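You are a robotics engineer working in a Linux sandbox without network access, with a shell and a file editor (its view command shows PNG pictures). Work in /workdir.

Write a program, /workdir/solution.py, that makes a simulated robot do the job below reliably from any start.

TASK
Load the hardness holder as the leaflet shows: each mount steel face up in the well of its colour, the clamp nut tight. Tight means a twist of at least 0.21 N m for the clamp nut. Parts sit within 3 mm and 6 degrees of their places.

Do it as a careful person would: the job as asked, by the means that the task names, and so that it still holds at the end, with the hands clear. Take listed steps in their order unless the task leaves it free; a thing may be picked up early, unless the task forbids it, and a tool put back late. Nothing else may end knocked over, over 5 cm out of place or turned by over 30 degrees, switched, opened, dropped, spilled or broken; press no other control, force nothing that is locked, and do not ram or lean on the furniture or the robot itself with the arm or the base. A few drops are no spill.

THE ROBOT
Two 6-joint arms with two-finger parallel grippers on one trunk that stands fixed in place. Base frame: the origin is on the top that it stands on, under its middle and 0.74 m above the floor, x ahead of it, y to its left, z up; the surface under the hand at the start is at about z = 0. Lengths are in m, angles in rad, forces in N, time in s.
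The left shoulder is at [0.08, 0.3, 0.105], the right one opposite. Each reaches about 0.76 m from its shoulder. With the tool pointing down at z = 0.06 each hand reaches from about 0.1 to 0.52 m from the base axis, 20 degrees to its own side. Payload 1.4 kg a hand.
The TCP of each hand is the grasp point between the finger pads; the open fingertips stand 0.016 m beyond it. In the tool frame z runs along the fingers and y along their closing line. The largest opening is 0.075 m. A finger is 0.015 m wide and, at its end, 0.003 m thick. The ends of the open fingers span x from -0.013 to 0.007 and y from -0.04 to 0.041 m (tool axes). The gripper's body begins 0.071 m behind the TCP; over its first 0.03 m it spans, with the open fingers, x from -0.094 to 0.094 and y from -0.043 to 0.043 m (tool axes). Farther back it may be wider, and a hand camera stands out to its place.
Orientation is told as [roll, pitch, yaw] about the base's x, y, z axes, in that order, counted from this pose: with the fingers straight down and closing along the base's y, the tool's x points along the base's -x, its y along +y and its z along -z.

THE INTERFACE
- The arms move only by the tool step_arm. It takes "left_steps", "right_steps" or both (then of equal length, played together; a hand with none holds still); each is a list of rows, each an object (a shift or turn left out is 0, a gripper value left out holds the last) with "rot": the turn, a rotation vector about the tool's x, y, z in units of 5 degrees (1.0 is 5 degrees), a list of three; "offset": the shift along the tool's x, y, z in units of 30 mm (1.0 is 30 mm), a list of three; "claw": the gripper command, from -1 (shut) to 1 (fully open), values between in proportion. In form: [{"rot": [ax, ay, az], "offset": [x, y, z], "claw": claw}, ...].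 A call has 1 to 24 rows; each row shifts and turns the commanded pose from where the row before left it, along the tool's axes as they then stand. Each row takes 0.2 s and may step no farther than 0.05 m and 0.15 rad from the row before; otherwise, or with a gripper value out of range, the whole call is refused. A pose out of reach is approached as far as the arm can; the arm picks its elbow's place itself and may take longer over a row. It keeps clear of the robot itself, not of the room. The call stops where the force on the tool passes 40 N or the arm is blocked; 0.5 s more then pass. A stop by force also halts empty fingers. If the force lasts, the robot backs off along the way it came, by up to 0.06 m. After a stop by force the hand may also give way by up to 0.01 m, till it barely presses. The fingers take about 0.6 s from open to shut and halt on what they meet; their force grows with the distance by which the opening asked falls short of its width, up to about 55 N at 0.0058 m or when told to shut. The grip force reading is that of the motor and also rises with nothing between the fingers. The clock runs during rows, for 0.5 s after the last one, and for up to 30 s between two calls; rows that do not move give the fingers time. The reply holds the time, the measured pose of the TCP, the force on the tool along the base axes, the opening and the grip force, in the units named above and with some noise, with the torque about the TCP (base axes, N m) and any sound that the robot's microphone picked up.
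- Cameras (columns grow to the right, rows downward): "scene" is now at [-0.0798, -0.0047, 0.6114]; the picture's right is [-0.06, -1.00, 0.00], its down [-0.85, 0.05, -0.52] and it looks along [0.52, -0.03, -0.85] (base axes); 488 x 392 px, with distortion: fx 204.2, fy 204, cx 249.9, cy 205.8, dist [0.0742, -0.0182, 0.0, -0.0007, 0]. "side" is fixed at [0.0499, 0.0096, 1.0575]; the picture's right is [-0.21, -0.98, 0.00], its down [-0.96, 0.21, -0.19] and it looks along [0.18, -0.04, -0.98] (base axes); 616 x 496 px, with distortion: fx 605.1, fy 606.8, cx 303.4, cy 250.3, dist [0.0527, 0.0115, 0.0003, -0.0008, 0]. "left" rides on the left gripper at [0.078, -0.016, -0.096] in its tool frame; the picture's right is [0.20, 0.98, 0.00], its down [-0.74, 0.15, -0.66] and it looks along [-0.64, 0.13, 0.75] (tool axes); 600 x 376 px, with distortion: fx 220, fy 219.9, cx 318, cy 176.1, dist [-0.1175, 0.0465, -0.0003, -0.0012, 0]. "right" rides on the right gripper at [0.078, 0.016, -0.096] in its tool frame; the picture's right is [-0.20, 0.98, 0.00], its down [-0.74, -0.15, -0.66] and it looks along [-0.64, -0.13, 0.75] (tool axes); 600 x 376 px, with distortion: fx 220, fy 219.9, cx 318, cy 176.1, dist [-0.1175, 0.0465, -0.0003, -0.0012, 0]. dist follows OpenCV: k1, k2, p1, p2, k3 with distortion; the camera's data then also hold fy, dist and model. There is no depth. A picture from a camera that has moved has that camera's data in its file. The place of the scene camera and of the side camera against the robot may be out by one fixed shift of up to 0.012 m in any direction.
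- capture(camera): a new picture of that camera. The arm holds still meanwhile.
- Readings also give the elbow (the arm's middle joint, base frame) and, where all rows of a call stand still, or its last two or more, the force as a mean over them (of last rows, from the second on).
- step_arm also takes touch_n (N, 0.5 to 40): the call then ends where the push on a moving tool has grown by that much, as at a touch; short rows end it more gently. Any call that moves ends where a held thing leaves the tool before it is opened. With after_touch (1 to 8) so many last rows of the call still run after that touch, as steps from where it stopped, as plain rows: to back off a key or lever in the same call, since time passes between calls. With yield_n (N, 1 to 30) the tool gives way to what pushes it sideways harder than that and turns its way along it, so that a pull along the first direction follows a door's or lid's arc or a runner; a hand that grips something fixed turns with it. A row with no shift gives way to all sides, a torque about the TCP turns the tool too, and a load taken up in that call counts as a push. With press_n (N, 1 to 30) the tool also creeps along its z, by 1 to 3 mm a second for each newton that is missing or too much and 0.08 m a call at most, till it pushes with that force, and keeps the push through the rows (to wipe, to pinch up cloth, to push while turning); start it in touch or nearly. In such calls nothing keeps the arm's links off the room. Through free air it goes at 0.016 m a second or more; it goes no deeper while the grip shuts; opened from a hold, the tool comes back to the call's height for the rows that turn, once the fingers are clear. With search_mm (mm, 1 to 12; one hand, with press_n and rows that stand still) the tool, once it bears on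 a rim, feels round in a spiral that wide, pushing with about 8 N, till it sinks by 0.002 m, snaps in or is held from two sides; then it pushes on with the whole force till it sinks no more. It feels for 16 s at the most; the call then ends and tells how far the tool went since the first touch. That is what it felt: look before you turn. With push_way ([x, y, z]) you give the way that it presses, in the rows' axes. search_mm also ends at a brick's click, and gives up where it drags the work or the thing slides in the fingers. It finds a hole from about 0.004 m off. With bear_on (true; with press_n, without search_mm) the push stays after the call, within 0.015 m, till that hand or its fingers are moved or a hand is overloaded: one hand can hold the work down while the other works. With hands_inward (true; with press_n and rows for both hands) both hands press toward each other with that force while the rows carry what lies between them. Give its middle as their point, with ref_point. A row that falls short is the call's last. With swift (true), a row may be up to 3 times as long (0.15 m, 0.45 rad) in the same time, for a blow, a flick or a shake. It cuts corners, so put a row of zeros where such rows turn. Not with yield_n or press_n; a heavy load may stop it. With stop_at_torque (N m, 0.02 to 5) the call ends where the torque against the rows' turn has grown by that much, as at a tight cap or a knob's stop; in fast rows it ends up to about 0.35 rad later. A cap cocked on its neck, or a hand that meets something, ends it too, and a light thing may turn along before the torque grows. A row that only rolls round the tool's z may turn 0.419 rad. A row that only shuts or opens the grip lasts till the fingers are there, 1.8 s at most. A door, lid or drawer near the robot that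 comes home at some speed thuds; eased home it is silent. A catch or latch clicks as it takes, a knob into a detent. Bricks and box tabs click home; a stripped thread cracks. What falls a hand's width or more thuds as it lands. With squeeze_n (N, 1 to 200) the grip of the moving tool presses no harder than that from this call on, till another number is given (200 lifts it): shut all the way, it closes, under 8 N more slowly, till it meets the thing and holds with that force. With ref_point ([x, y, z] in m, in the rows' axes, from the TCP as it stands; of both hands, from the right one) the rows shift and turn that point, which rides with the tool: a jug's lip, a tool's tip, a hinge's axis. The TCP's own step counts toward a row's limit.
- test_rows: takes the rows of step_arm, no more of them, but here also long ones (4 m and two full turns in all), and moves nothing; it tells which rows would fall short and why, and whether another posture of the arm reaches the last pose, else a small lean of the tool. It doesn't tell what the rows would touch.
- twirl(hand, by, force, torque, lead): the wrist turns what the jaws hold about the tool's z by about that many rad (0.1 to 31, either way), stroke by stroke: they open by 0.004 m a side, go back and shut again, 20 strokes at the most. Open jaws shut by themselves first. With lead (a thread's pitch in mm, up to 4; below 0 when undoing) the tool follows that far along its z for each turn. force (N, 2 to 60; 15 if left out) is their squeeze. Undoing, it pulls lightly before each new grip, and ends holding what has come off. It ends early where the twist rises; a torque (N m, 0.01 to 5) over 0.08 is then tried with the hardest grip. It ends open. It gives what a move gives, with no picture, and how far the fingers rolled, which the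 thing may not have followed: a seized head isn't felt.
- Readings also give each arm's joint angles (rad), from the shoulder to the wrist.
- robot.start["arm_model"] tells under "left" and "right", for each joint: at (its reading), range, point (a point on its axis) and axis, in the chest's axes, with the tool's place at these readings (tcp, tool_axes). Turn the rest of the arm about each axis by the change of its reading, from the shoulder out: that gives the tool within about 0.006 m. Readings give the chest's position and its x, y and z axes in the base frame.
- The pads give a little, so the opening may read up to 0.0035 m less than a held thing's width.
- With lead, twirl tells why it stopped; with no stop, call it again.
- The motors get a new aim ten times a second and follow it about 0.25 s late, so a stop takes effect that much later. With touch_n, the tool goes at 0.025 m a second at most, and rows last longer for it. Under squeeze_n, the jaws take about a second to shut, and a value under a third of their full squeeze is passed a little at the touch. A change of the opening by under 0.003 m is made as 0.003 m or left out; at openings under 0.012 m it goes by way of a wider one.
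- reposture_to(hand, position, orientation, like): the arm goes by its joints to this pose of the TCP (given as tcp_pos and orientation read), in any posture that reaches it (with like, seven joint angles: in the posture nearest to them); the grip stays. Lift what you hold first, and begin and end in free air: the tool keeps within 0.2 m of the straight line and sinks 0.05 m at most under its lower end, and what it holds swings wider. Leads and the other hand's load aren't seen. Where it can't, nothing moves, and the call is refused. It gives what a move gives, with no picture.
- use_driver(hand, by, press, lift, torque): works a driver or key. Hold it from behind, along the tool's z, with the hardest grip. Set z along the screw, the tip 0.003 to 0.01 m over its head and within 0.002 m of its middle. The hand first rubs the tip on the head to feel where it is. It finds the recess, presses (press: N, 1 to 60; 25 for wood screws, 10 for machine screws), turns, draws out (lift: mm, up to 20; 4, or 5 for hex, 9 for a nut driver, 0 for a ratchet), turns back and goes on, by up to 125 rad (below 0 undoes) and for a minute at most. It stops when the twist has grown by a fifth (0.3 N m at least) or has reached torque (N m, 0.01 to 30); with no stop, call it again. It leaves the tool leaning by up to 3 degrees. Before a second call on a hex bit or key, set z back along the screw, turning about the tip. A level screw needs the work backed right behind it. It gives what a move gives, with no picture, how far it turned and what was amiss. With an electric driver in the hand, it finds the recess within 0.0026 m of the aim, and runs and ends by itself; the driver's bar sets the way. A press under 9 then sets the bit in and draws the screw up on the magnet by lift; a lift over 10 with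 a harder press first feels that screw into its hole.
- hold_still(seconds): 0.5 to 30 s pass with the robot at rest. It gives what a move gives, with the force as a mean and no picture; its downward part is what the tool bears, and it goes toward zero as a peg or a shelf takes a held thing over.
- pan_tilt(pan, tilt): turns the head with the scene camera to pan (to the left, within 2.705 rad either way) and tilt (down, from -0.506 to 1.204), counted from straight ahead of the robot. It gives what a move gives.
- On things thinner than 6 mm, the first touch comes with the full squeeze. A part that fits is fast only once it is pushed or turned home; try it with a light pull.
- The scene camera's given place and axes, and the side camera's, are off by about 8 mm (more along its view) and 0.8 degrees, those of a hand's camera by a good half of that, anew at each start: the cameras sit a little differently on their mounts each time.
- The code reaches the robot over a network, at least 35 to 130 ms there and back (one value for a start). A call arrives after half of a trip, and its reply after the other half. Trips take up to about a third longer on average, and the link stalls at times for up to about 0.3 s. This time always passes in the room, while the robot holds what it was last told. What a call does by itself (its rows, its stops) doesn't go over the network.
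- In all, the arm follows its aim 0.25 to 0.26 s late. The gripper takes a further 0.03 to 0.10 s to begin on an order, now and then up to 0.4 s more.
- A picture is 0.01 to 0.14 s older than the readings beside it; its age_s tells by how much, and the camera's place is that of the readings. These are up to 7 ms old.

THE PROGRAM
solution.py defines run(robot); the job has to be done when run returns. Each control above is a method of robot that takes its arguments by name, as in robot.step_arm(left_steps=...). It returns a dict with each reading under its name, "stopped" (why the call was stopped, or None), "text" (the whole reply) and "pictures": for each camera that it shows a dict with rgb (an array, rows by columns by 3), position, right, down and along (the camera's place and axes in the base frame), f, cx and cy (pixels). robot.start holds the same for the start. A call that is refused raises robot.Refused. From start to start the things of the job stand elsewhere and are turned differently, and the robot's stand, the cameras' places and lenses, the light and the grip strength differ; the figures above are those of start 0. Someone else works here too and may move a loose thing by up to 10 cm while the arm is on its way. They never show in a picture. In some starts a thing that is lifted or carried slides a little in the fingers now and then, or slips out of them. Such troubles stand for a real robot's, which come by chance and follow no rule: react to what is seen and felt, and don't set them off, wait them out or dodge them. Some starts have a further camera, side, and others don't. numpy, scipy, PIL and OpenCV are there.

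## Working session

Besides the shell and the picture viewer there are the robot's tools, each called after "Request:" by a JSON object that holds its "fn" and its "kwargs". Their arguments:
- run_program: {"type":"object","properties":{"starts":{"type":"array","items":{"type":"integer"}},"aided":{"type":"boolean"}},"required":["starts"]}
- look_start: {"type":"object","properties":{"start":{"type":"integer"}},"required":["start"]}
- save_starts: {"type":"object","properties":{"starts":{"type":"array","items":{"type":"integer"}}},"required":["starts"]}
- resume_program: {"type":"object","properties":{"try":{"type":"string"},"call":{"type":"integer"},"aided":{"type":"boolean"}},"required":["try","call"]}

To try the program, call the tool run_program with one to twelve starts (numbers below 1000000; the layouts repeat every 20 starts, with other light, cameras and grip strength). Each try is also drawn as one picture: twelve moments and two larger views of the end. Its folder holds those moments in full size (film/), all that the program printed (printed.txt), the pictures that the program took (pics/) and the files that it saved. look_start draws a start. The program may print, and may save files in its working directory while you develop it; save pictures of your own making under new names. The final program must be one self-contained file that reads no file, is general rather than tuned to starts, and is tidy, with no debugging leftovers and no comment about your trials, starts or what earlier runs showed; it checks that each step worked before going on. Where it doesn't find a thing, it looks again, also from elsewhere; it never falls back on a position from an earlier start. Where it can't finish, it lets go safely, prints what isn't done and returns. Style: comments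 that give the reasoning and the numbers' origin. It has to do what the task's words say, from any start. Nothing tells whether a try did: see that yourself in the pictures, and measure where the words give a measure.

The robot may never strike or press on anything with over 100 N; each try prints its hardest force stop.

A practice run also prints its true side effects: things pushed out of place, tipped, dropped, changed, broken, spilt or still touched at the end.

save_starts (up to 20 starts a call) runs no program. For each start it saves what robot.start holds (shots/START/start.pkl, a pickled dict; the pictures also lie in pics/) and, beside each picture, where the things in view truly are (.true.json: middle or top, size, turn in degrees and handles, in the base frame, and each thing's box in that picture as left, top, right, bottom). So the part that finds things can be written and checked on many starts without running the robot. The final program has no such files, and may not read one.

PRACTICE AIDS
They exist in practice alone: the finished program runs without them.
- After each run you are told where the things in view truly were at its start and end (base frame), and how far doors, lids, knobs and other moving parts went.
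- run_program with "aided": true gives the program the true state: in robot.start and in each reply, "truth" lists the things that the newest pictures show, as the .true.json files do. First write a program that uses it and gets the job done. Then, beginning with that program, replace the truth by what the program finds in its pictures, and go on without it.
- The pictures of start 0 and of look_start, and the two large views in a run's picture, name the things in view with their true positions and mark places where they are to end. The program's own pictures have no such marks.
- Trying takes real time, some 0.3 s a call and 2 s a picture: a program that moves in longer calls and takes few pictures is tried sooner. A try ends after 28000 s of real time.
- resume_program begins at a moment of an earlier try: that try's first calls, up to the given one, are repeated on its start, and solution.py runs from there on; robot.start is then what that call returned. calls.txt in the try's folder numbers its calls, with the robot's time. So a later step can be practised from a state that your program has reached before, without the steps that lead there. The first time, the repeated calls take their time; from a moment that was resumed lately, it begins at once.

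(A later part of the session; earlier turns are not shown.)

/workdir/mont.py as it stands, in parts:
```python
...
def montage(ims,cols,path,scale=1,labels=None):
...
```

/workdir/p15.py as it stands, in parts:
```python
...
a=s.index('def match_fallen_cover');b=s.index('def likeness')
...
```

```bash
cd /workdir && export OMP_NUM_THREADS=1 OPENBLAS_NUM_THREADS=1 && cat > t53.py <<'E'
import sys,glob,cv2,numpy as np,os
from mont import montage
d=sys.argv[1];want=eval(sys.argv[2]);cols=int(sys.argv[3]) if len(sys.argv)>3 else 4
fs=sorted(glob.glob(f'runs/{d}/pics/*.png'),key=lambda f:int(os.path.basename(f).split('_')[0]))
ns=np.array([int(os.path.basename(f).split('_')[0]) for f in fs])
ims=[];lab=[]
for n in want:
    i=int(np.abs(ns-n).argmin());im=cv2.imread(fs[i])[...,::-1]
    if fs[i].endswith(('left.png','right.png')): im=im[0:250,130:500]
    else: im=cv2.resize(im,(370,250))
    ims.append(np.ascontiguousarray(im));lab.append(os.path.basename(fs[i])[:-4])
montage(ims,cols,'v/a.png',1,lab)
E
ls runs/024_start152/pics | grep png | awk -F_ '$1>=470 && $1<=640' | tr '\n' ' '; python3 t53.py 024_start152 '[484,488,492,496,500,504,510,516,522,528,534,540,546,552,560,570]'
```

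```text
471_left.png 474_left.png 476_left.png 478_left.png 481_left.png 484_left.png 486_left.png 488_left.png 492_left.png 498_left.png 500_left.png 505_right.png 507_right.png 509_right.png 512_right.png 514_right.png 517_right.png 520_right.png 522_right.png 526_right.png 528_right.png 530_right.png 532_right.png 535_right.png 537_right.png 539_right.png 541_right.png 544_right.png 546_right.png 548_right.png 550_right.png 552_right.png 554_right.png 556_right.png 559_right.png 561_right.png 563_right.png 565_right.png 567_right.png 569_right.png 571_right.png 573_right.png 576_right.png 579_right.png 582_right.png 584_right.png 586_right.png 589_right.png 594_left.png 599_right.png 602_right.png 605_right.png 608_right.png 610_right.png 612_right.png 614_right.png 616_right.png 618_right.png 621_right.png 623_right.png 625_right.png 628_right.png 630_right.png 634_left.png 640_right.png 
```

View /workdir/v/a.png

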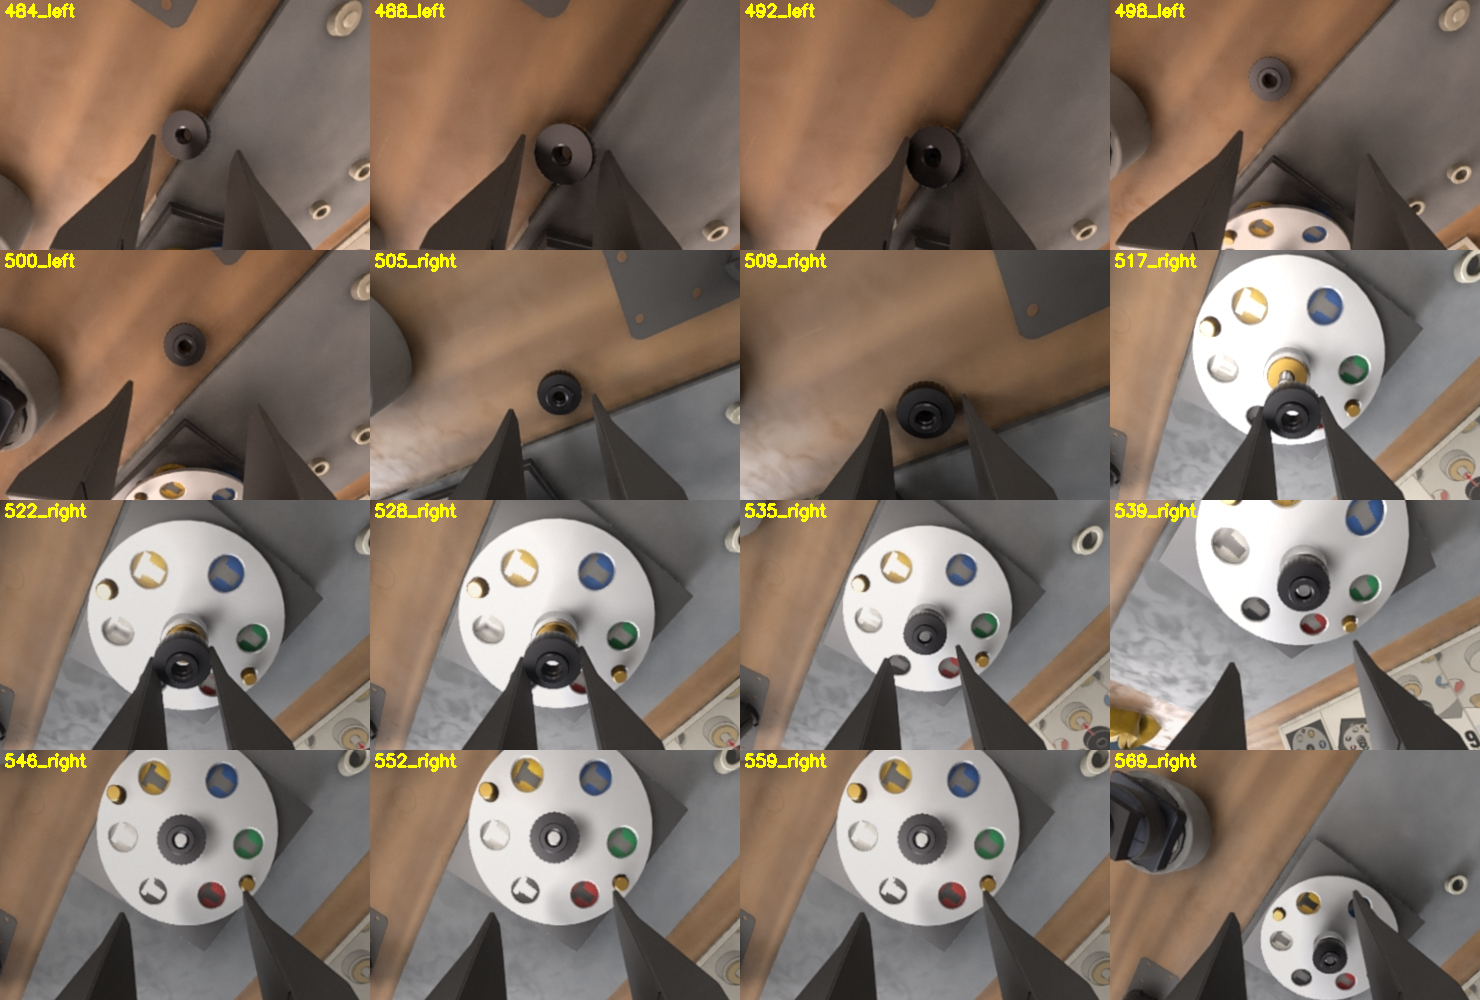

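```bash
cd /workdir && sed -n '480,502p' runs/024_start152/calls.txt | cut -c1-260; wc -l src/*.py; cat src/c_world.py
```

```text
480 615.8 s step_arm
481 615.8 s capture
482 617.0 s step_arm
483 617.1 s capture
484 618.8 s step_arm
485 618.8 s capture
486 620.2 s step_arm
487 620.3 s capture
488 621.7 s step_arm
489 623.7 s step_arm
490 623.8 s capture
491 628.3 s step_arm
492 628.4 s capture
493 632.3 s step_arm
494 632.4 s capture
495 636.3 s step_arm
496 636.3 s capture
497 640.2 s step_arm
498 640.3 s capture
499 643.0 s step_arm
500 643.0 s capture
501 646.5 s step_arm
502 646.5 s capture
   135 src/a_geom.py
   133 src/b_vision.py
   260 src/c_world.py
   424 src/d_arm.py
   173 src/e_track.py
   312 src/f_find.py
   282 src/g_plan.py
   663 src/h_job.py
    11 src/w_run.py
  2393 total
# ------------------------------------------------------------------------------------------------
# The holder, its board and the parts
# ------------------------------------------------------------------------------------------------

# Boxes as (low x, low y, high x, high y, top).
BOARD = (-.0898, -.33, .1595, .33, .010)
PLATE = (-.08, -.085, .08, .085, .030)
# Upright cylinders as (x, y, radius, top): the stud, two empty pin stands and the washer's stand.
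STUD = (0., 0., .005, .079)
STANDS = [(.085, .14, .0108, .0205), (.085, .20, .0108, .0205), (-.05, .265, .0108, .018)]
WELL_CIRCLE, RING_INNER, RING_OUTER = .054, .0162, .0216
PIN_CIRCLE, PIN_HOLE = .066, .0065
FLOOR = .022        # of the wells and of the pins' holes
COVER_SEAT = FLOOR + .020       # the cover lies on the mounts
# The wells' colours (RGB), counter-clockwise from 30 degrees.
COLOURS = {'green': (60, 160, 90), 'blue': (70, 120, 200), 'yellow': (240, 200, 60),
           'white': (240, 240, 240), 'black': (40, 40, 40), 'red': (210, 70, 70)}
WELLS = {name: turn(2, np.radians(30 + 60 * k)) @ [WELL_CIRCLE, 0, PLATE[4]]
         for k, name in enumerate(COLOURS)}
PIN_HOLES = [np.array([x, 0, PLATE[4]]) for x in (PIN_CIRCLE, -PIN_CIRCLE)]
PLATE_GREY = 80
COVER_RADIUS, COVER_PLATE, WINDOW, BORE = .078, .005, .0127, .0056
# Each kind of part as cylinders on one axis, the widest first: middle, radius and height.
SOLIDS = {'mount': [(0, .015, .020)], 'pin': [(0, .006, .034)], 'washer': [(0, .0146, .004)],
          'cover': [(-.0075, COVER_RADIUS, COVER_PLATE), (0, .018, .020)],
          'nut': [(.0025, .0175, .011), (0, .011, .016)]}
BRIGHT_RINGS = [name for name in COLOURS if name != 'black']


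def fixture_edges(eye):
    """The edges of holder and board that stand out cleanly when seen from this place."""
    edges = []
    for name in BRIGHT_RINGS:
        step = np.subtract(COLOURS[name], PLATE_GREY)
        edges += [circle(WELLS[name], RING_OUTER, 40, -step),
                  circle(WELLS[name], RING_INNER, 28, step)]
    # Only edges that fall away from the camera: at the others a side face and its shadow blur
    # together. The board is grey and the table is brown, hence a step from blue to red.
    for (x0, y0, x1, y1, top), step, spacing in ((PLATE, ANY, .006), (BOARD, (1, 0, -1), .007)):
        corners = np.array([[x1, y1, top], [x0, y1, top], [x0, y0, top], [x1, y0, top]])
        for a, b in zip(corners, np.roll(corners, -1, 0)):
            if unit(np.cross(b - a, UP)) @ (eye - a) < -.005:
                edges.append(line(a, b, int(np.linalg.norm(b - a) / spacing), step))
    for x, y, radius, top in STANDS[:2]:
        away = np.arctan2(y - eye[1], x - eye[0])
        edges.append(arc([x, y, top], radius, away + np.linspace(-1.3, 1.3, 10), (-1, -1, -1)))
    return np.vstack(edges)


def inside(box, xy, margin=0.):
    return ((xy[..., :2] > np.subtract(box[:2], margin))
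            & (xy[..., :2] < np.add(box[2:4], margin))).all(-1)


def ground(xy):
    """Height of the plate, the board or the table at these places."""
    return np.where(inside(PLATE, xy), PLATE[4], np.where(inside(BOARD, xy), BOARD[4], 0.))


def behind_cylinder(eye, points, centre, axis, radius, height):
    """Which points a cylinder hides from the eye."""
    start, rays = eye - centre, points - eye
    rise = rays @ axis
    caps = (np.array([[-.5], [.5]]) * height - start @ axis) / np.where(rise == 0, 1e-9, rise)
    enter, leave = np.maximum(caps.min(0), 0), np.minimum(caps.max(0), .995)
    start, rays = start - (start @ axis) * axis, rays - rise[:, None] * axis
    nearest = np.clip(-(rays @ start) / ((rays ** 2).sum(1) + 1e-12), enter, leave)
    return (enter < leave) & (np.linalg.norm(start + nearest[:, None] * rays, axis=1) < radius)


def behind_plate(eye, points):
    low, high = np.array([*PLATE[:2], 0]), np.array([*PLATE[2:4], PLATE[4] - .001])
    faces = (np.array([low, high])[:, None] - eye) / (points - eye + 1e-12)
    return faces.min(0).max(1) < np.minimum(faces.max(0).min(1), .99)


class Part:
    """A loose part. Its pose (p, R) has p in its middle and z along its axis; None if unknown."""

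    def __init__(self, name, kind, colour):
        self.name, self.kind, self.colour, self.solids = name, kind, colour, SOLIDS[kind]
        # The radius by which it is gripped, and its whole height.
        self.radius = self.solids[kind == 'cover'][1]
        self.height = self.solids[-1][2]
        self.p, self.last_seen = None, np.zeros(3)
        self.forget()

    def forget(self):
        if self.p is not None:
            self.last_seen = self.p
        self.p = self.R = None
        self.seated = self.ill_held = False
        self.confirmed = False  # by a second sighting, or by the fingers
        self.cross_sighted = False      # where a single view would only spoil what is known
        self.steel = None       # 'seen' or 'inferred' once z is known to be a mount's steel face
        self.quality, self.doubts = 0., 0   # of the sighting behind the pose; misses since then
        self.failed = []        # the moves that did not get hold of it where it is now

    def rise(self, R):
        """Height of its middle over its lowest point."""
        cosine = R[..., 2, 2]
        return np.max([radius * np.sqrt(np.maximum(1 - cosine ** 2, 0)) - middle * cosine
                       + height / 2 * np.abs(cosine) for middle, radius, height in self.solids], 0)


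class World:
    """What is known of the parts, and the two questions asked of it: hidden? and how clear?"""

    def __init__(self):
        self.mounts = [Part(name + ' mount', 'mount', name) for name in COLOURS]
        self.pins = [Part(name + ' guide pin', 'pin', 'brass') for name in ('first', 'second')]
        self.cover = Part('window cover', 'cover', 'white')
        self.washer = Part('washer', 'washer', 'brass')
        self.nut = Part('clamp nut', 'nut', 'black')
        self.parts = self.mounts + self.pins + [self.cover, self.washer, self.nut]
        self.posts = [STUD] + STANDS
        self.mirages = []       # sightings that came to nothing when looked at from near by

    def missing(self):
        return [part for part in self.parts if part.p is None]

    def loose(self):
        return [part for part in self.parts if not part.seated]

    def dismiss(self, part, p):
        """What was taken for the part at p was something else."""
        self.mirages.append(((part.kind, part.colour), p))
        part.forget()

    def cylinders(self, but=()):
        """Middle, axis, radius and height of everything round."""
        for x, y, radius, top in self.posts:
            yield np.array([x, y, top / 2]), UP, radius, top
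        for part in self.parts:
            if part.p is not None and part not in but:
                for z, radius, height in part.solids:
                    yield part.p + z * part.R[:, 2], part.R[:, 2], radius, height

    def hidden(self, eye, points, but=()):
        hidden = behind_plate(eye, points)
        for centre, axis, radius, height in self.cylinders(but):
            # A point on the cylinder's own rim is not behind it.
            own = np.linalg.norm(np.cross(points - centre, axis), axis=1) - radius
            own = (np.abs(own) < 3e-4) & (np.abs((points - centre) @ axis) < height / 2 + 3e-4)
            hidden |= behind_cylinder(eye, points, centre, axis, radius + .0015, height) & ~own
        return hidden

    def surface(self, xy, but=()):
        """Height of the ground, or of the upright thing that stands on it, at these places."""
        top = ground(xy)
        for centre, axis, radius, height in self.cylinders(but):
            over = (np.linalg.norm((xy - centre)[..., :2], axis=-1) < radius) & (abs(axis[2]) > .98)
            top = np.maximum(top, over * (centre[2] + height / 2))
        return top

    def drop(self, part):
        """How far a part can be lowered before it meets something."""
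        tops = [centre[2] + max(radius * np.hypot(*axis[:2]), height / 2)
                for centre, axis, radius, height in self.cylinders([part])
                if np.linalg.norm((centre - part.p)[:2]) < radius + part.solids[0][1]]
        return part.p[2] - part.rise(part.R) - max([ground(part.p), *tops])

    def clearance(self, points, but=()):
        """Distance of points from the nearest thing, below zero inside it.

        Height counts double: it is held more surely than place, and a touch from above is mild.
        """
        def gap(aside, above):
            return np.where((aside > 0) & (above > 0), np.hypot(aside, 2 * above),
                            np.maximum(aside, 2 * above))

        x, y, z = np.moveaxis(points, -1, 0)
        # The leaflet stands 2 cm or more behind the board and leans back by 27 degrees.
        clear = np.minimum(2 * z, BOARD[2] + .02 + .5 * z - x)
        for x0, y0, x1, y1, top in (BOARD, PLATE):
            aside = np.maximum(np.maximum(x0 - x, x - x1), np.maximum(y0 - y, y - y1))
            clear = np.minimum(clear, gap(aside, z - top))
        for centre, axis, radius, height in self.cylinders(but):
            offset = points - centre
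            along = offset @ axis
            aside = np.sqrt(np.maximum((offset ** 2).sum(-1) - along ** 2, 0)) - radius
            if abs(axis[2]) > .98:
                clear = np.minimum(clear, gap(aside, offset[..., 2] - height / 2))
            else:
                clear = np.minimum(clear, np.maximum(aside, np.abs(along) - height / 2))
        return clear


def over_clutter(points):
    """Height of points over the steep heaps of cloth that may lie 5 cm off the board's ends."""
    beyond = np.abs(points[..., 1]) - BOARD[3] - .045
    return points[..., 2] - np.minimum(6 * beyond, np.where(points[..., 1] > 0, .15, .06))


def behind_clutter(eye, points):
    """Which points such a heap may hide from an eye that looks in over it."""
    dips = [over_clutter(points + share * (eye - points)) < 0 for share in np.arange(.1, 1, .1)]
    return np.any(dips, 0) & (np.abs(eye[..., 1]) > np.abs(points[..., 1]))


def white_balance(view):
    """The gains that make the board grey. Light and camera can shift yellow's hue by 8 degrees."""
    points = np.mgrid[-.08:.151:.015, -.32:.321:.015, 0:1].reshape(3, -1).T + BOARD[4] * UP
    bare = view.shows(points) & ~inside(PLATE, points, .02) & ~behind_plate(view.p, points)
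    colours = view.sample(view.project(points)[None])[0][bare] + 1
    return np.median(colours[:, 1:2] / colours, 0) if bare.any() else np.ones(3)


def find_rings(view, low, high, yaws, slack):
    """Look for the five bright rings in their pattern, over the given stretch of the table.

    Each ring may lie up to `slack` grid steps off its place in the pattern. Gives the rings'
    middles, the pattern's turn and a merit from 0 to 1.
    """
    pitch = .002
    points, image = view.plan_view(low, high, PLATE[4], pitch)
    radius = np.hypot(*np.mgrid[-13:14, -13:14]) * pitch
    off = np.abs(radius - (RING_INNER + RING_OUTER) / 2)
    band, beside = off < .0025, (off > .004) & (off < .008)
    ringness = cv2.filter2D(image, -1, (band / band.sum() - beside / beside.sum()))
    ringness *= view.shows(points)[..., None]
    maps = []
    for name in BRIGHT_RINGS:
        # Only the part of the response that has the ring's own colour counts.
        own = ringness @ unit(np.subtract(COLOURS[name], PLATE_GREY))
        own = np.maximum(own - np.sqrt(np.maximum((ringness ** 2).sum(-1) - own ** 2, 0)), 0)
        maps.append((own / (own + 20)).astype(np.float32))
    window = np.ones((2 * slack + 1,) * 2)
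    loose = [cv2.dilate(m, window) for m in maps]
    best = (-1,)
    for yaw in yaws:
        shifts = [np.round((turn(2, yaw) @ WELLS[name])[:2] / pitch).astype(int)
                  for name in BRIGHT_RINGS]
        total = np.mean([np.roll(m, -shift, (0, 1)) for m, shift in zip(loose, shifts)], 0)
        if total.max() > best[0]:
            best = total.max(), yaw, np.add(np.unravel_index(total.argmax(), total.shape), shifts)
    merit, yaw, cells = best
    middles = []
    for m, cell in zip(maps, cells):
        near = (cell + np.argwhere(window) - slack) % m.shape
        middles.append(points[tuple(near[m[tuple(near.T)].argmax()])])
    return np.array(middles), yaw, merit


def locate_holder(picture):
    """The holder's place and turn in the robot's frame from a scene picture, or None."""
    view = View(picture)
    middles, yaw, merit = find_rings(view, (.05, -.5), (.65, .5), np.radians(range(0, 360, 3)), 1)
    if merit < .25:
        return None
    pattern = np.array([WELLS[name] for name in BRIGHT_RINGS])
    origin = (middles - pattern @ turn(2, yaw).T).mean(0)
    edges = fixture_edges(turn(2, -yaw) @ (view.p - origin))

    def pose(z):
        return origin + [.005 * z[0], .005 * z[1], 0], turn(2, yaw + .05 * z[2])

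    return pose(Fit(view, lambda z: moved(edges, *pose(z)), 3, (4, 3, 2, 2)).z)
```

```bash
cd /workdir && cat src/h_job.py
```

```text
# ------------------------------------------------------------------------------------------------
# The job
# ------------------------------------------------------------------------------------------------

SQUEEZE = 45            # N; the parts are solid, and this keeps them from swivelling at a touch
PLAY = .0008            # how well a part is aimed: the seats have 0.5 mm of room, and chamfers
THREAD_START = STUD[3] - .004       # the stud's tip is plain, so the nut drops on this far
THREAD_PITCH = .0015
NUT_OPENING = .05       # passes the nut's corners, 35.5 mm across, with 7 mm to spare
# The task asks for 0.21 N m. The reading holds up to 0.09 of friction and scatters by 0.04.
TIGHT = .42


class GiveUp(Exception):
    """A step cannot be carried on; the message says why."""


class Job:
    def __init__(self, robot):
        self.robot, self.world, self.arms, self.arm = robot, World(), [], None
        self.tight = False

    def run(self):
        world = self.world
        self.set_up()
        self.search(world.parts, whole=True)
        # The leaflet has all the bolts' heads towards the robot.
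        mounts = {part: Seat(part, WELLS[part.colour], FLOOR, PLATE[4], [0.])
                  for part in world.mounts}
        pins = {pin: Seat(pin, hole, FLOOR, PLATE[4]) for pin, hole in zip(world.pins, PIN_HOLES)}
        # The cover will hide mounts and pins, so they are all looked over before it goes on.
        for seats in (mounts, mounts | pins):
            self.load(seats)
            for _ in range(3):
                if self.review(seats, strict=seats is mounts):
                    break
                self.load(seats)
        floor = COVER_SEAT
        for part, yaws in ((world.cover, [0, np.pi]), (world.washer, YAWS)):
            self.load({part: Seat(part, (0, 0), floor, STUD[3], yaws)})
            floor += part.height
        self.screw_down(world.nut, floor + world.nut.height / 2)

    def leave(self):
        """Set down whatever is still held, and draw the hand clear."""
        for _ in range(4):
            try:
                self.free_hand()
                return self.park()
            except Interrupted:
                self.recover()

    # -- the arms take turns --

    def set_up(self):
        picture = self.robot.start['pictures']['scene']
        for pan, head_tilt in ((0, 1.), (-.3, .9), (.3, .9), (0, 1.2), (None, None)):
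            found = locate_holder(picture)
            if found:
                break
            if pan is None:
                raise GiveUp('the holder was not found')
            self.robot.pan_tilt(pan=pan, tilt=head_tilt)
            picture = self.robot.capture(camera='scene')['pictures']['scene']
        for hand in ('right', 'left'):
            arm = Arm(self.robot, hand, self.world, *found)
            arm.calibrate_camera(self.robot.start['pictures'][hand])
            p, R = arm.pose()
            arm.glide(p + [-.02, 0, .05], R)
            self.arms.append(arm)

    def park(self):
        """Swing the working arm out and up, where it is out of the other's way and view."""
        if self.arm:
            self.arm.travel(np.array([.5 * self.arm.side, .1, -.1, -.25, 0, 0]))
        self.arm = None

    def use(self, arm):
        if self.arm is not arm:
            self.park()
            arm.resync()
        self.arm, tried = arm, []
        while not arm.anchored:
            cost, posture, ray = viewpoint(arm, np.array([0, .02 * arm.side, PLATE[4]]), .26,
                                           tried=tried)
            if len(tried) > 4 or np.isinf(cost):
                raise GiveUp(f'the {arm.hand} hand camera does not find the holder')
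            tried.append(ray)
            arm.travel(posture)
            arm.look()

    def recover(self):
        """After a stop: draw back upwards, and make sure of the commanded pose again."""
        arm = self.arm
        if arm and not arm.in_step:
            with contextlib.suppress(Interrupted):
                p, R = arm.pose()
                arm.glide(p + .03 * UP, R, free=False)
            arm.resync()

    # -- looking --

    def look_at(self, target, distance, wanted=-UP, tried=None):
        """A picture of the target from the hand that is best placed, or None if there is none."""
        tried = [] if tried is None else tried
        choices = [viewpoint(arm, target, distance, wanted, tried) + (arm,) for arm in self.arms]
        cost, posture, ray, arm = min(choices, key=lambda c: c[0] + .8 * (c[3] is not self.arm))
        if np.isinf(cost):
            return None
        tried.append(ray)
        try:
            self.use(arm)
            arm.travel(posture, gap=WIDEST)
        except Interrupted:
            self.recover()
            return None
        return arm.look()

    def search(self, wanted, whole=False):
        """Look over the bench till these parts are found, outwards from where one was last seen.

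        The `whole` search covers the board and its surroundings first in any case, from the left.
        """
        world, sightings = self.world, []
        spots = np.mgrid[-.16:.161:.04, -.42:.421:.04, 0:1].reshape(3, -1).T
        spots[:, 2] = ground(spots) + .01
        usual = np.abs(spots[:, 1] - .02) < .37
        order = (np.abs(spots[:, 1]) + (spots[:, 1] < -.03) + 2 * ~usual if whole
                 else np.linalg.norm(spots - wanted[0].last_seen, axis=1))
        tried = []
        for least in (.5, .35):
            unseen = np.ones(len(spots), bool)
            while unseen.any():
                if not (whole and (unseen & usual).any()):
                    assign(world, sightings, least if whole else .6)
                    if all(part.p is not None for part in wanted):
                        return
                first = np.flatnonzero(unseen)[order[unseen].argmin()]
                near = unseen & (np.linalg.norm(spots - spots[first], axis=1) < .13)
                unseen[first] = False
                view = self.look_at(spots[near].mean(0), .26, tried=list(tried))
                if view:
                    sightings += observe(view, world, world.loose())
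                    ray = spots - view.p
                    unseen &= ~(view.shows(circle([0, 0, 0], .018, 4)[:, None, :3] + spots).all(0)
                                & (np.linalg.norm(ray, axis=1) < .36) & (unit(ray)[:, 2] < -.68)
                                & ~behind_plate(view.p, spots) & ~behind_clutter(view.p, spots))
                    note('search', [p.name for p in world.missing()])  #D
            assign(world, sightings, least)
            if all(part.p is not None for part in wanted):
                return
            # The second round looks on a slant, which brings other glare and other shadows.
            tried, whole = [-UP], False

    def seek(self, part):
        """Look for a lost part: where it was last, on the holder and the cover, then everywhere."""
        world = self.world
        for spot in (part.last_seen, np.zeros(3), world.cover.p):
            if spot is not None and self.seek_at(part, np.r_[spot[:2], ground(spot)]):
                return
        self.search([part])
        if part.p is None:
            raise GiveUp(f'the {part.name} was not found')

    def seek_at(self, part, spot):
        """Look for a part from three sides of a spot. True if it was found."""
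        world, tried, views = self.world, [], []
        for _ in range(3):
            view = self.look_at(spot, .195 + part.solids[0][1], tried=tried)
            if view:
                views += [view] * bool(view.trusted)
                # It is known to be about, so a poorer likeness will do.
                assign(world, [fit for fit in observe(view, world, world.loose())
                               if fit.like == (part.kind, part.colour)
                               and np.linalg.norm(fit.p - spot) < .12], .45)
                note('seek', part)  #D
            if part.p is not None:
                return True
        # False matches score up to 0.4 for the cover, and bare wells and windows up to 0.19.
        if part is world.cover:
            fits, least = [fallen_cover(view, world) for view in views], .55
        else:
            fits, least = cross_sight(views, world, part) if len(views) > 1 else [], .2
        fit = max(fits, key=lambda fit: fit.score, default=None)
        note('cross', fit and (fit.p * 1e3, fit.score).__repr__())  #D
        if fit and fit.score > least:
            for view in views:
                adopt(view, part, fit.p, fit.R)
            part.cross_sighted, part.quality, part.steel = True, 1., part.steel or 'inferred'
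        return part.p is not None

    def inspect(self, part):
        """Look closely at a part, from several sides if need be, till its steel face is known."""
        tried, votes = [], 0
        for attempt in range(5):
            axis = part.R[:, 2] * (-1) ** attempt
            wanted = -unit(UP + axis) if abs(axis[2]) < .5 else -axis * np.sign(axis[2])
            view = self.look_at(part.p, .17 + 1.6 * part.solids[0][1], wanted, tried)
            if view:
                part.quality, before, confirmed = 0., part.p, part.confirmed
                observe(view, self.world, self.near(part.p))
                note('inspect', part)  #D
                if part.p is None:
                    return None if confirmed else self.world.dismiss(part, before)
                if part.quality and (part.kind != 'mount' or part.steel == 'seen'):
                    return
                R = facing(view, part.p, part.R)
                marks = part.quality and face_marks(view, part, part.p, R)
                if marks and marks[0] < .2:
                    votes -= np.sign(R[:, 2] @ part.R[:, 2])
                # Two looks at a plain end, and none at the other, put the steel on that other.
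                if abs(votes) > 1:
                    break
        if not part.confirmed:
            self.world.dismiss(part, part.p)
        elif votes:
            part.R, part.steel = part.R if votes > 0 else part.R @ DOWN, 'inferred'

    def near(self, p):
        return [part for part in self.world.loose() if part is not self.arm.held
                and part.p is not None and np.linalg.norm(part.p - p) < part.solids[0][1] + .09]

    def check(self, part, place, views):
        """See in these pictures or two more if a part sits at its place; if not, it is lost."""
        def further_views():
            tried = []
            for arm in self.arms:
                slant = unit((place - arm.foot) * [1, 1, 0])
                yield self.look_at(place, .17 + part.solids[0][1], unit(slant - 1.5 * UP), tried)

        for view in filter(None, itertools.chain(views, further_views())):
            R = np.eye(3) if part.p is None else turn(2, spin(part.R))
            fit = refit(view, self.world, part, (place, R), np.diag([.0007, .0007, .0005]),
                        [0, 0, .02 * (part.kind == 'cover')])
            note('  check %.2f %d' % (fit.support, fit.used), (fit.p - place) * 1e3)  #D
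            # A pin that lies across its hole fits up to 9 points of a seated one's outline.
            if (fit.support > .55 and fit.support * fit.used > 12
                    and np.linalg.norm(fit.p - place) < .002):
                adopt(view, part, fit.p, fit.R)
                part.seated = True
                note('SEATED', part)  #D
                return
        part.forget()

    def review(self, seats, strict):
        """Whether these parts are all right. If `strict`, each mount has to show its steel."""
        tried = []
        views = [self.look_at(PLATE[4] * UP, .19, tried=tried) for _ in range(3)]
        views = [view for view in views if view]
        for part, seat in seats.items():
            self.check(part, seat.p, views)
            if part.seated and part.kind == 'mount':
                marks = [face_marks(view, part, part.p, part.R) for view in views]
                turns = [spin(mark[2]) for mark in marks if mark and mark[0] > .4]
                note('review', part, np.degrees(turns))  #D
                if turns:
                    others = wrap(np.r_[turns, spin(part.R)] - turns[0])
                    part.R = turn(2, turns[0] + np.median(others))
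                elif strict:
                    part.steel = None
                # The task allows 6 degrees; the reading is good to 1, and the cover may drag by 2.
                askew = np.degrees(abs(spin(part.R))) > (3.2 if strict else 4)
                part.seated = bool(part.steel) and not askew
        return all(part.seated for part in seats)

    # -- one part after another --

    def load(self, seats):
        """Seat these parts, each time the one that is easiest to get hold of."""
        def awkwardness(part):
            return failures[part], -1 if part.p is None else grip_cost(self.arms, part)

        failures = dict.fromkeys(seats, 0)
        while not all(part.seated for part in seats):
            part = min((part for part in seats if not part.seated), key=awkwardness)
            try:
                self.bring(part, seats[part])
            except GiveUp as why:
                note('GAVE UP', why)  #D
                failures[part] += 1
                if failures[part] > 2:
                    raise why
                self.start_afresh(part)

    def start_afresh(self, part):
        """Before another go at a part: forget old refusals, and dig it out if it is hemmed in."""
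        with contextlib.suppress(Interrupted, GiveUp):
            self.free_hand()
            self.world.mirages.clear()
            for arm in self.arms:
                arm.barred.clear()
            if part.p is not None:
                part.quality *= part.cross_sighted
                others = in_the_way(self.world, self.arms, part)
                for moving in [*others, part] if others else ():
                    moving.seated = False
                    self.bring(moving, None)
        self.recover()

    def bring(self, part, seat):
        """Move a part to its seat by whatever steps that takes; with no seat, out of the way."""
        searches = 0
        for _ in range(24):
            try:
                if self.arm and self.arm.held is part:
                    self.put(part, seat)
                    if part.seated or not seat:
                        return
                elif self.arm and self.arm.held:
                    self.free_hand()
                elif part.p is None:
                    if seat and seat.rim == STUD[3] and np.linalg.norm(part.last_seen[:2]) < .02:
                        self.check(part, seat.p, [])        # it may have dropped onto the stud
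                    if part.seated:
                        return
                    searches += 1
                    if searches > 3:
                        break
                    self.seek(part)
                elif part.doubts or not part.quality or (part.kind == 'mount' and not part.steel):
< truncated lines 322-342 >
...f.take(part)
        except Interrupted:
            part.failed.append(move)
            if part.cross_sighted and (not part.quality or len(part.failed) > 2):
                part.forget()
            raise

    def reach(self, part, seat, move):
        """Bring the open fingers down round a part, measuring it again at every step."""
        world, arm = self.world, self.arm

        def target(back):
            p, R = grip_pose(world, part, part.p, part.R, move.yaw, move.pitch)
            return p + back * unit(UP - R[2, 1] * R[:, 1]), R

        def measure(parts):
            view = arm.look()
            if part.cross_sighted:
                return
            fit, part.quality = track(view, world, part), 0.
            observe(view, world, [other for other in parts if other is not part or not fit])
            if fit:
                adopt(view, part, fit.p, fit.R)
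                part.quality, part.doubts = 1., 0
            note('  pick', part, arm, part.p is not None and target(0))  #D
            if part.p is None or not part.quality:
                part.doubts += 1
                raise Interrupted('the part is not where it was')

        # The aim will lie about 12 mm under the tool, and it is the aim that the robot judges.
        arm.travel(arm.solve(*target(.035))[0], gap=opening(part),
                   beyond=[arm.solve(*target(-.012))[0]])
        before = part.p
        measure(self.near(part.p))
        now = plan(world, self.arms, part, seat, {arm: grips(arm, part, [move.yaw], [move.pitch])})
        if now.cost > move.cost + 2.5 or np.linalg.norm(part.p - before) > .02:
            raise Interrupted('things are not as they were seen before')
        for back, allowed in ((.017, [.004, .003, .004]), (0, [.002, .003, .0015])):
            for _ in range(3):
                arm.glide(*target(back), stride=.015)
                measure([part])
                p, R = arm.pose()
                miss = (np.abs((p - target(back)[0]) @ R) / allowed).max()
                if miss < 1:
                    break
            if miss > 2.5:
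                arm.in_step = False
                raise Interrupted('something holds the hand back')

    def take(self, part):
        """Shut the fingers on a part, lift it, and see how it sits in them."""
        arm = self.arm
        arm.set_fingers(0, squeeze_n=SQUEEZE)
        arm.send([{}] * 2)
        p, R = arm.pose()
        note('  shut %.1f' % (arm.gap * 1e3))  #D
        # The pads give, so the reading is up to 3.5 mm short of the width.
        if not -.0055 < arm.gap - 2 * part.radius < .002:
            nothing_there = arm.gap < .004 and (len(part.failed) > 1 or part.cross_sighted)
            self.let_go(opening(part))
            part.quality = 0.
            if nothing_there:
                self.world.dismiss(part, part.p)
            raise Interrupted('the fingers did not close on the part')
        arm.held, arm.taken_at, part.cross_sighted, part.ill_held = part, None, False, False
        arm.grip = R.T @ (part.p - p) * [1, 0, 1], R.T @ part.R
        self.feel()
        arm.glide(p + .03 * UP, R, stride=.015)
        self.feel()
        # Pinched by its very edge, it would swivel at the first touch.
        reach = abs((arm.grip[0] - PINCH) @ arm.grip[1][:, 2])
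        part.ill_held |= reach > part.height / 2 + .001 + .002 * (part.kind == 'washer')
        part.failed, part.confirmed = [], True

    def feel(self):
        """Take a picture, and measure both the arm and the part that it holds."""
        arm = self.arm
        measure_grip(arm.look(), arm)
        note('  feel', arm.held, arm)  #D

    # -- putting down --

    def let_go(self, gap):
        """Open the fingers, and draw them up clear of the part."""
        arm = self.arm
        arm.held = None
        arm.set_fingers(gap)
        p, R = arm.pose()
        arm.glide(p + .04 * unit(UP - R[2, 1] * R[:, 1]), R, stride=.015, free=False)

    def free_hand(self):
        """Set down what is held: on a free spot, or failing that on whatever is under it."""
        part = self.arm and self.arm.held
        for _ in range(3):
            if part and self.arm.held:
                with contextlib.suppress(Interrupted, GiveUp):
                    self.put(part, None)
                self.recover()
        if part and self.arm.held:
            self.sink(part, part.p[2] - part.height / 2 - self.world.drop(part), .003)
            self.let_go(opening(part))
            part.forget()

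    def put(self, part, seat):
        """Put the held part in its seat if this grip allows, else down on the board."""
        arm = self.arm
        ways = (np.zeros(1), np.zeros(1), np.zeros(1), arm.grip[0][None], arm.grip[1][None])
        move = plan(self.world, self.arms, part, seat, {arm: ways})
        note('put', part, move)  #D
        if np.isinf(move.cost):
            raise GiveUp(f'there is nowhere to put the {part.name}')
        if move.final:
            self.insert(part, seat, move)
        else:
            self.set_down(part, move)

    def holding_at(self, p, R):
        """The tool's pose that puts the held part in this one."""
        place, axes = self.arm.grip
        return p - R @ axes.T @ place, R @ axes.T

    def set_down(self, part, move):
        arm, world = self.arm, self.world
        arm.travel(arm.solve(*self.holding_at(move.p + .025 * UP, move.R))[0],
                   beyond=[arm.solve(*self.holding_at(move.p - .012 * UP, move.R))[0]])
        view = arm.look()
        measure_grip(view, arm)
        observe(view, world, self.near(move.p))
        if any(np.linalg.norm((centre - move.p)[:2]) < radius + part.solids[0][1] + .008
               for centre, _, radius, _ in world.cylinders([part])):
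            raise Interrupted('the spot is no longer free')
        arm.glide(*self.holding_at(move.p + .006 * UP, move.R), stride=.015)
        self.feel()
        # Aiming 3 mm too low makes sure of the touch and presses with some 3 N.
        p, R = arm.pose()
        beyond = .003 + .003 * part.ill_held
        arm.glide(p - (part.p[2] - part.rise(part.R) - BOARD[4] + beyond) * UP, R, stride=.006,
                  free=False)
        if tilt(part.R) < 1:
            part.R = turn(2, spin(part.R))
        else:
            part.R = rotation(np.cross(part.R[:, 2], unit(part.R[:, 2] * [1, 1, 0]))) @ part.R
        part.p = np.r_[part.p[:2], BOARD[4] + part.rise(part.R)]
        part.quality, part.ill_held = 0., False
        self.let_go(opening(part))
        observe(arm.look(), world, [part])
        note('  set down', part)  #D

    def line_up(self, part, seat, R, first):
        """Bring the held part to 1.5 mm over its seat's rim. Gives how far it is off the middle.

        A joint that reverses stops some mm off, but one that keeps its way stops where it did the
        step before. So all six come in from one side in even steps, which teach their lags.
        """
        arm = self.arm

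        def posture(steps):
            p, tool = self.holding_at(seat.p + (seat.rim - seat.floor + .0015) * UP, R)
            q = arm.solve(p, tool)[0]
            step = q - arm.solve(p + .005 * UP, tool)[0]
            step = np.where(np.abs(step) > .004, step, np.copysign(.004, np.round(step, 3) + 1e-6))
            return np.clip(q - steps * step + BACKLASH * np.sign(step), JOINT_LOW, JOINT_HIGH)

        if first:
            arm.travel(posture(5.5), posture(3), beyond=[arm.solve(
                *self.holding_at(seat.p - .012 * UP, R))[0]])
            self.feel()
        else:
            arm.follow([posture(3.5)], stride=.015)
        for steps in (2, 1, 0)[:3 * (not part.ill_held)]:
            arm.follow([posture(steps)], stride=.015)
            if steps < 2:
                self.feel()
        return np.linalg.norm((part.p - part.height / 2 * part.R[:, 2] - seat.p)[:2])

    def sink(self, part, level, beyond):
        """Lower the held part straight down till its underside should be at this level.

        The aim goes `beyond` it, and the arm gives 1 N for each mm. Tells how far it falls short.
        """
        arm = self.arm
        p, R = arm.pose()
        arm.glide(p - (part.p[2] - part.height / 2 - level + beyond) * UP, R, stride=.008,
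                  free=False)
        self.feel()
        return part.p[2] - part.height / 2 - level

    def enter(self, part, seat, move):
        """Line the held part up, and feel that it goes over the rim. False if it will not."""
        depth, stuck = min(seat.rim - seat.floor, .006), 0
        for attempt in range(8):
            miss = self.line_up(part, seat, move.R, attempt == 0)
            note('  lined up %.1f' % (miss * 1e3), 'yaw %.1f' % np.degrees(wrap(spin(part.R) - spin(move.R))))  #D
            if part.ill_held:
                break
            if miss < PLAY * (1 + .4 * attempt):
                if self.sink(part, seat.rim - depth, .007 - depth) < depth / 2:
                    return True
                note('  STUCK')  #D
                stuck += 1
                if stuck > 2:
                    break
            elif attempt == 3:
                self.arm.in_step = False
                self.recover()
        return False

    def insert(self, part, seat, move):
        """Enter the held part, lower it home, let go and look."""
        entered = self.enter(part, seat, move)
        if entered and part.kind == 'cover':
            self.find_pins(part, seat, move)
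        if not entered or self.sink(part, seat.floor, .003) > .004:
            part.ill_held = True        # so it is set down and taken afresh
            raise Interrupted('the part does not go in')
        self.let_go(release(part) + .001)
        self.check(part, seat.p, [self.arm.look()])

    def find_pins(self, cover, seat, move):
        """Turn the cover, which is on the stud by now, till its holes go over the guide pins."""
        arm = self.arm
        self.sink(cover, FLOOR + self.world.pins[0].height + .002, 0)
        for twist in (0, .02, -.02, .04, -.04):
            p, R = arm.pose()
            error = wrap(spin(move.R) - spin(cover.R))
            note('  cover yaw %.2f' % np.degrees(error))  #D
            # 0.008 rad is the holes' 0.5 mm of room, out at the pins.
            if twist or abs(error) > .008:
                arm.glide(p, turn(2, error + twist) @ R, free=False)
            if self.sink(cover, seat.floor + .008, .001) < .003:
                return
            note('  STUCK on pins')  #D
        raise Interrupted('the cover does not go over the pins')

    # -- the nut --

    def screw_down(self, nut, home):
        """Put the nut on and run it down, by strokes of the wrist, till it is tight at `home`."""
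        seat = Seat(nut, (0, 0), THREAD_START, STUD[3])
        before, heights = np.inf, []
        # It is given up when 8 strokes have not brought it down by a third of a turn.
        while len(heights) < 9 or min(heights[-8:]) < min(heights[:-8]) - THREAD_PITCH / 3:
            self.load({nut: seat})
            heights.append(nut.p[2])
            try:
                yaws = self.reach_nut(nut)
                # The nut's height reads 0.2 mm too high.
                left = (nut.p[2] - home - .0002) / THREAD_PITCH * 2 * np.pi
                note('STATE', nut, self.arm, 'left %.1f' % left, self.arm.pose()[0] * 1e3)  #D
                sinking, before = nut.p[2] < before - .0002, nut.p[2]
                if left > 1.5 and sinking:
                    # Under so light a grip the fingers slip over the corners at 0.2 N m.
                    self.arm.set_fingers(0, squeeze_n=12)
                    self.arm.send([{}] * 3)
                    self.arm.follow(self.on_nut(nut, yaws[:int(left / STROKE_STEP)])[1:],
                                    free=False, rest=0)
                elif self.tighten(len(yaws) * STROKE_STEP):
                    self.let_go(NUT_OPENING)
                    self.check(nut, home * UP, [self.arm.look()])
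                    self.tight = nut.seated
                    if not self.tight:
                        raise GiveUp('the clamp nut has gone stiff before it was home')
                    return
                self.arm.set_fingers(NUT_OPENING)
            except Interrupted:
                note('INTERRUPTED', __import__('sys').exc_info()[1])  #D
                with contextlib.suppress(Interrupted):
                    self.arm.set_fingers(NUT_OPENING)
                self.recover()
        raise GiveUp('the clamp nut does not go down')

    def on_nut(self, nut, yaws, lift=0.):
        """The postures of a stroke: the pads are on the nut's flats, and follow its thread."""
        rise = lift + .003 + PINCH[2] - THREAD_PITCH * (yaws[0] - yaws) / (2 * np.pi)
        return self.arm.solve(nut.p + rise[:, None] * UP, turn(2, yaws) @ DOWN)[0]

    def reach_nut(self, nut):
        """Bring the open fingers round the nut, turned back for a stroke. Gives its yaws."""
        strokes = {arm: stroke_yaws(arm, nut.p + PINCH) for arm in self.arms}
        self.use(max(strokes, key=lambda arm: len(strokes[arm]) + 6 * (arm is self.arm)))
        arm, yaws = self.arm, strokes[self.arm]
        if len(yaws) < 4:
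            raise GiveUp('neither hand can turn the clamp nut')
        if np.linalg.norm(arm.pose()[0] - nut.p - PINCH) < .012:
            q = self.on_nut(nut, yaws, -.001)       # the last stroke has lowered it by so much
            arm.follow(q[np.abs(q[:, 5] - arm.q[5]).argmin()::-1])
        else:
            arm.travel(self.on_nut(nut, yaws, .03)[0], gap=NUT_OPENING,
                       beyond=self.on_nut(nut, yaws, -.012)[:1])
            for lift in (.015, 0):
                arm.look()
                arm.follow(self.on_nut(nut, yaws, lift)[:1], stride=.015)
        fit = refit(arm.look(), self.world, nut, (nut.p * UP, np.eye(3)),
                    np.diag([.001, .001, .002]), [])
        note('  nut %.2f' % fit.support, fit.p * 1e3)  #D
        if fit.support < .5:
            self.let_go(NUT_OPENING)
            self.check(nut, nut.p * UP, [arm.look()])
            raise Interrupted('the nut is not where it was')
        nut.p = fit.p
        return yaws

    def tighten(self, stroke):
        """Turn the nut by small steps in a hard grip. False if the stroke ends too soon."""
        arm = self.arm
        arm.set_fingers(0, squeeze_n=50)
        arm.send([{}] * 3)
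        if arm.gap < 2 * .0165 - .0055:
            raise Interrupted('the fingers did not close on the nut')
        turned, twists = 0, [0, 0]
        # Once it is home the twist grows by 1 N m for each rad.
        while min(twists[-2:]) < TIGHT:
            step = .06 if twists[-1] < .22 else .03
            turned += step
            if turned > min(stroke, 2.):
                return False
            arm.roll(step)
            twists.append(arm.torque[2])
        note('  twists', np.array(twists) * 100)  #D
        return True
```

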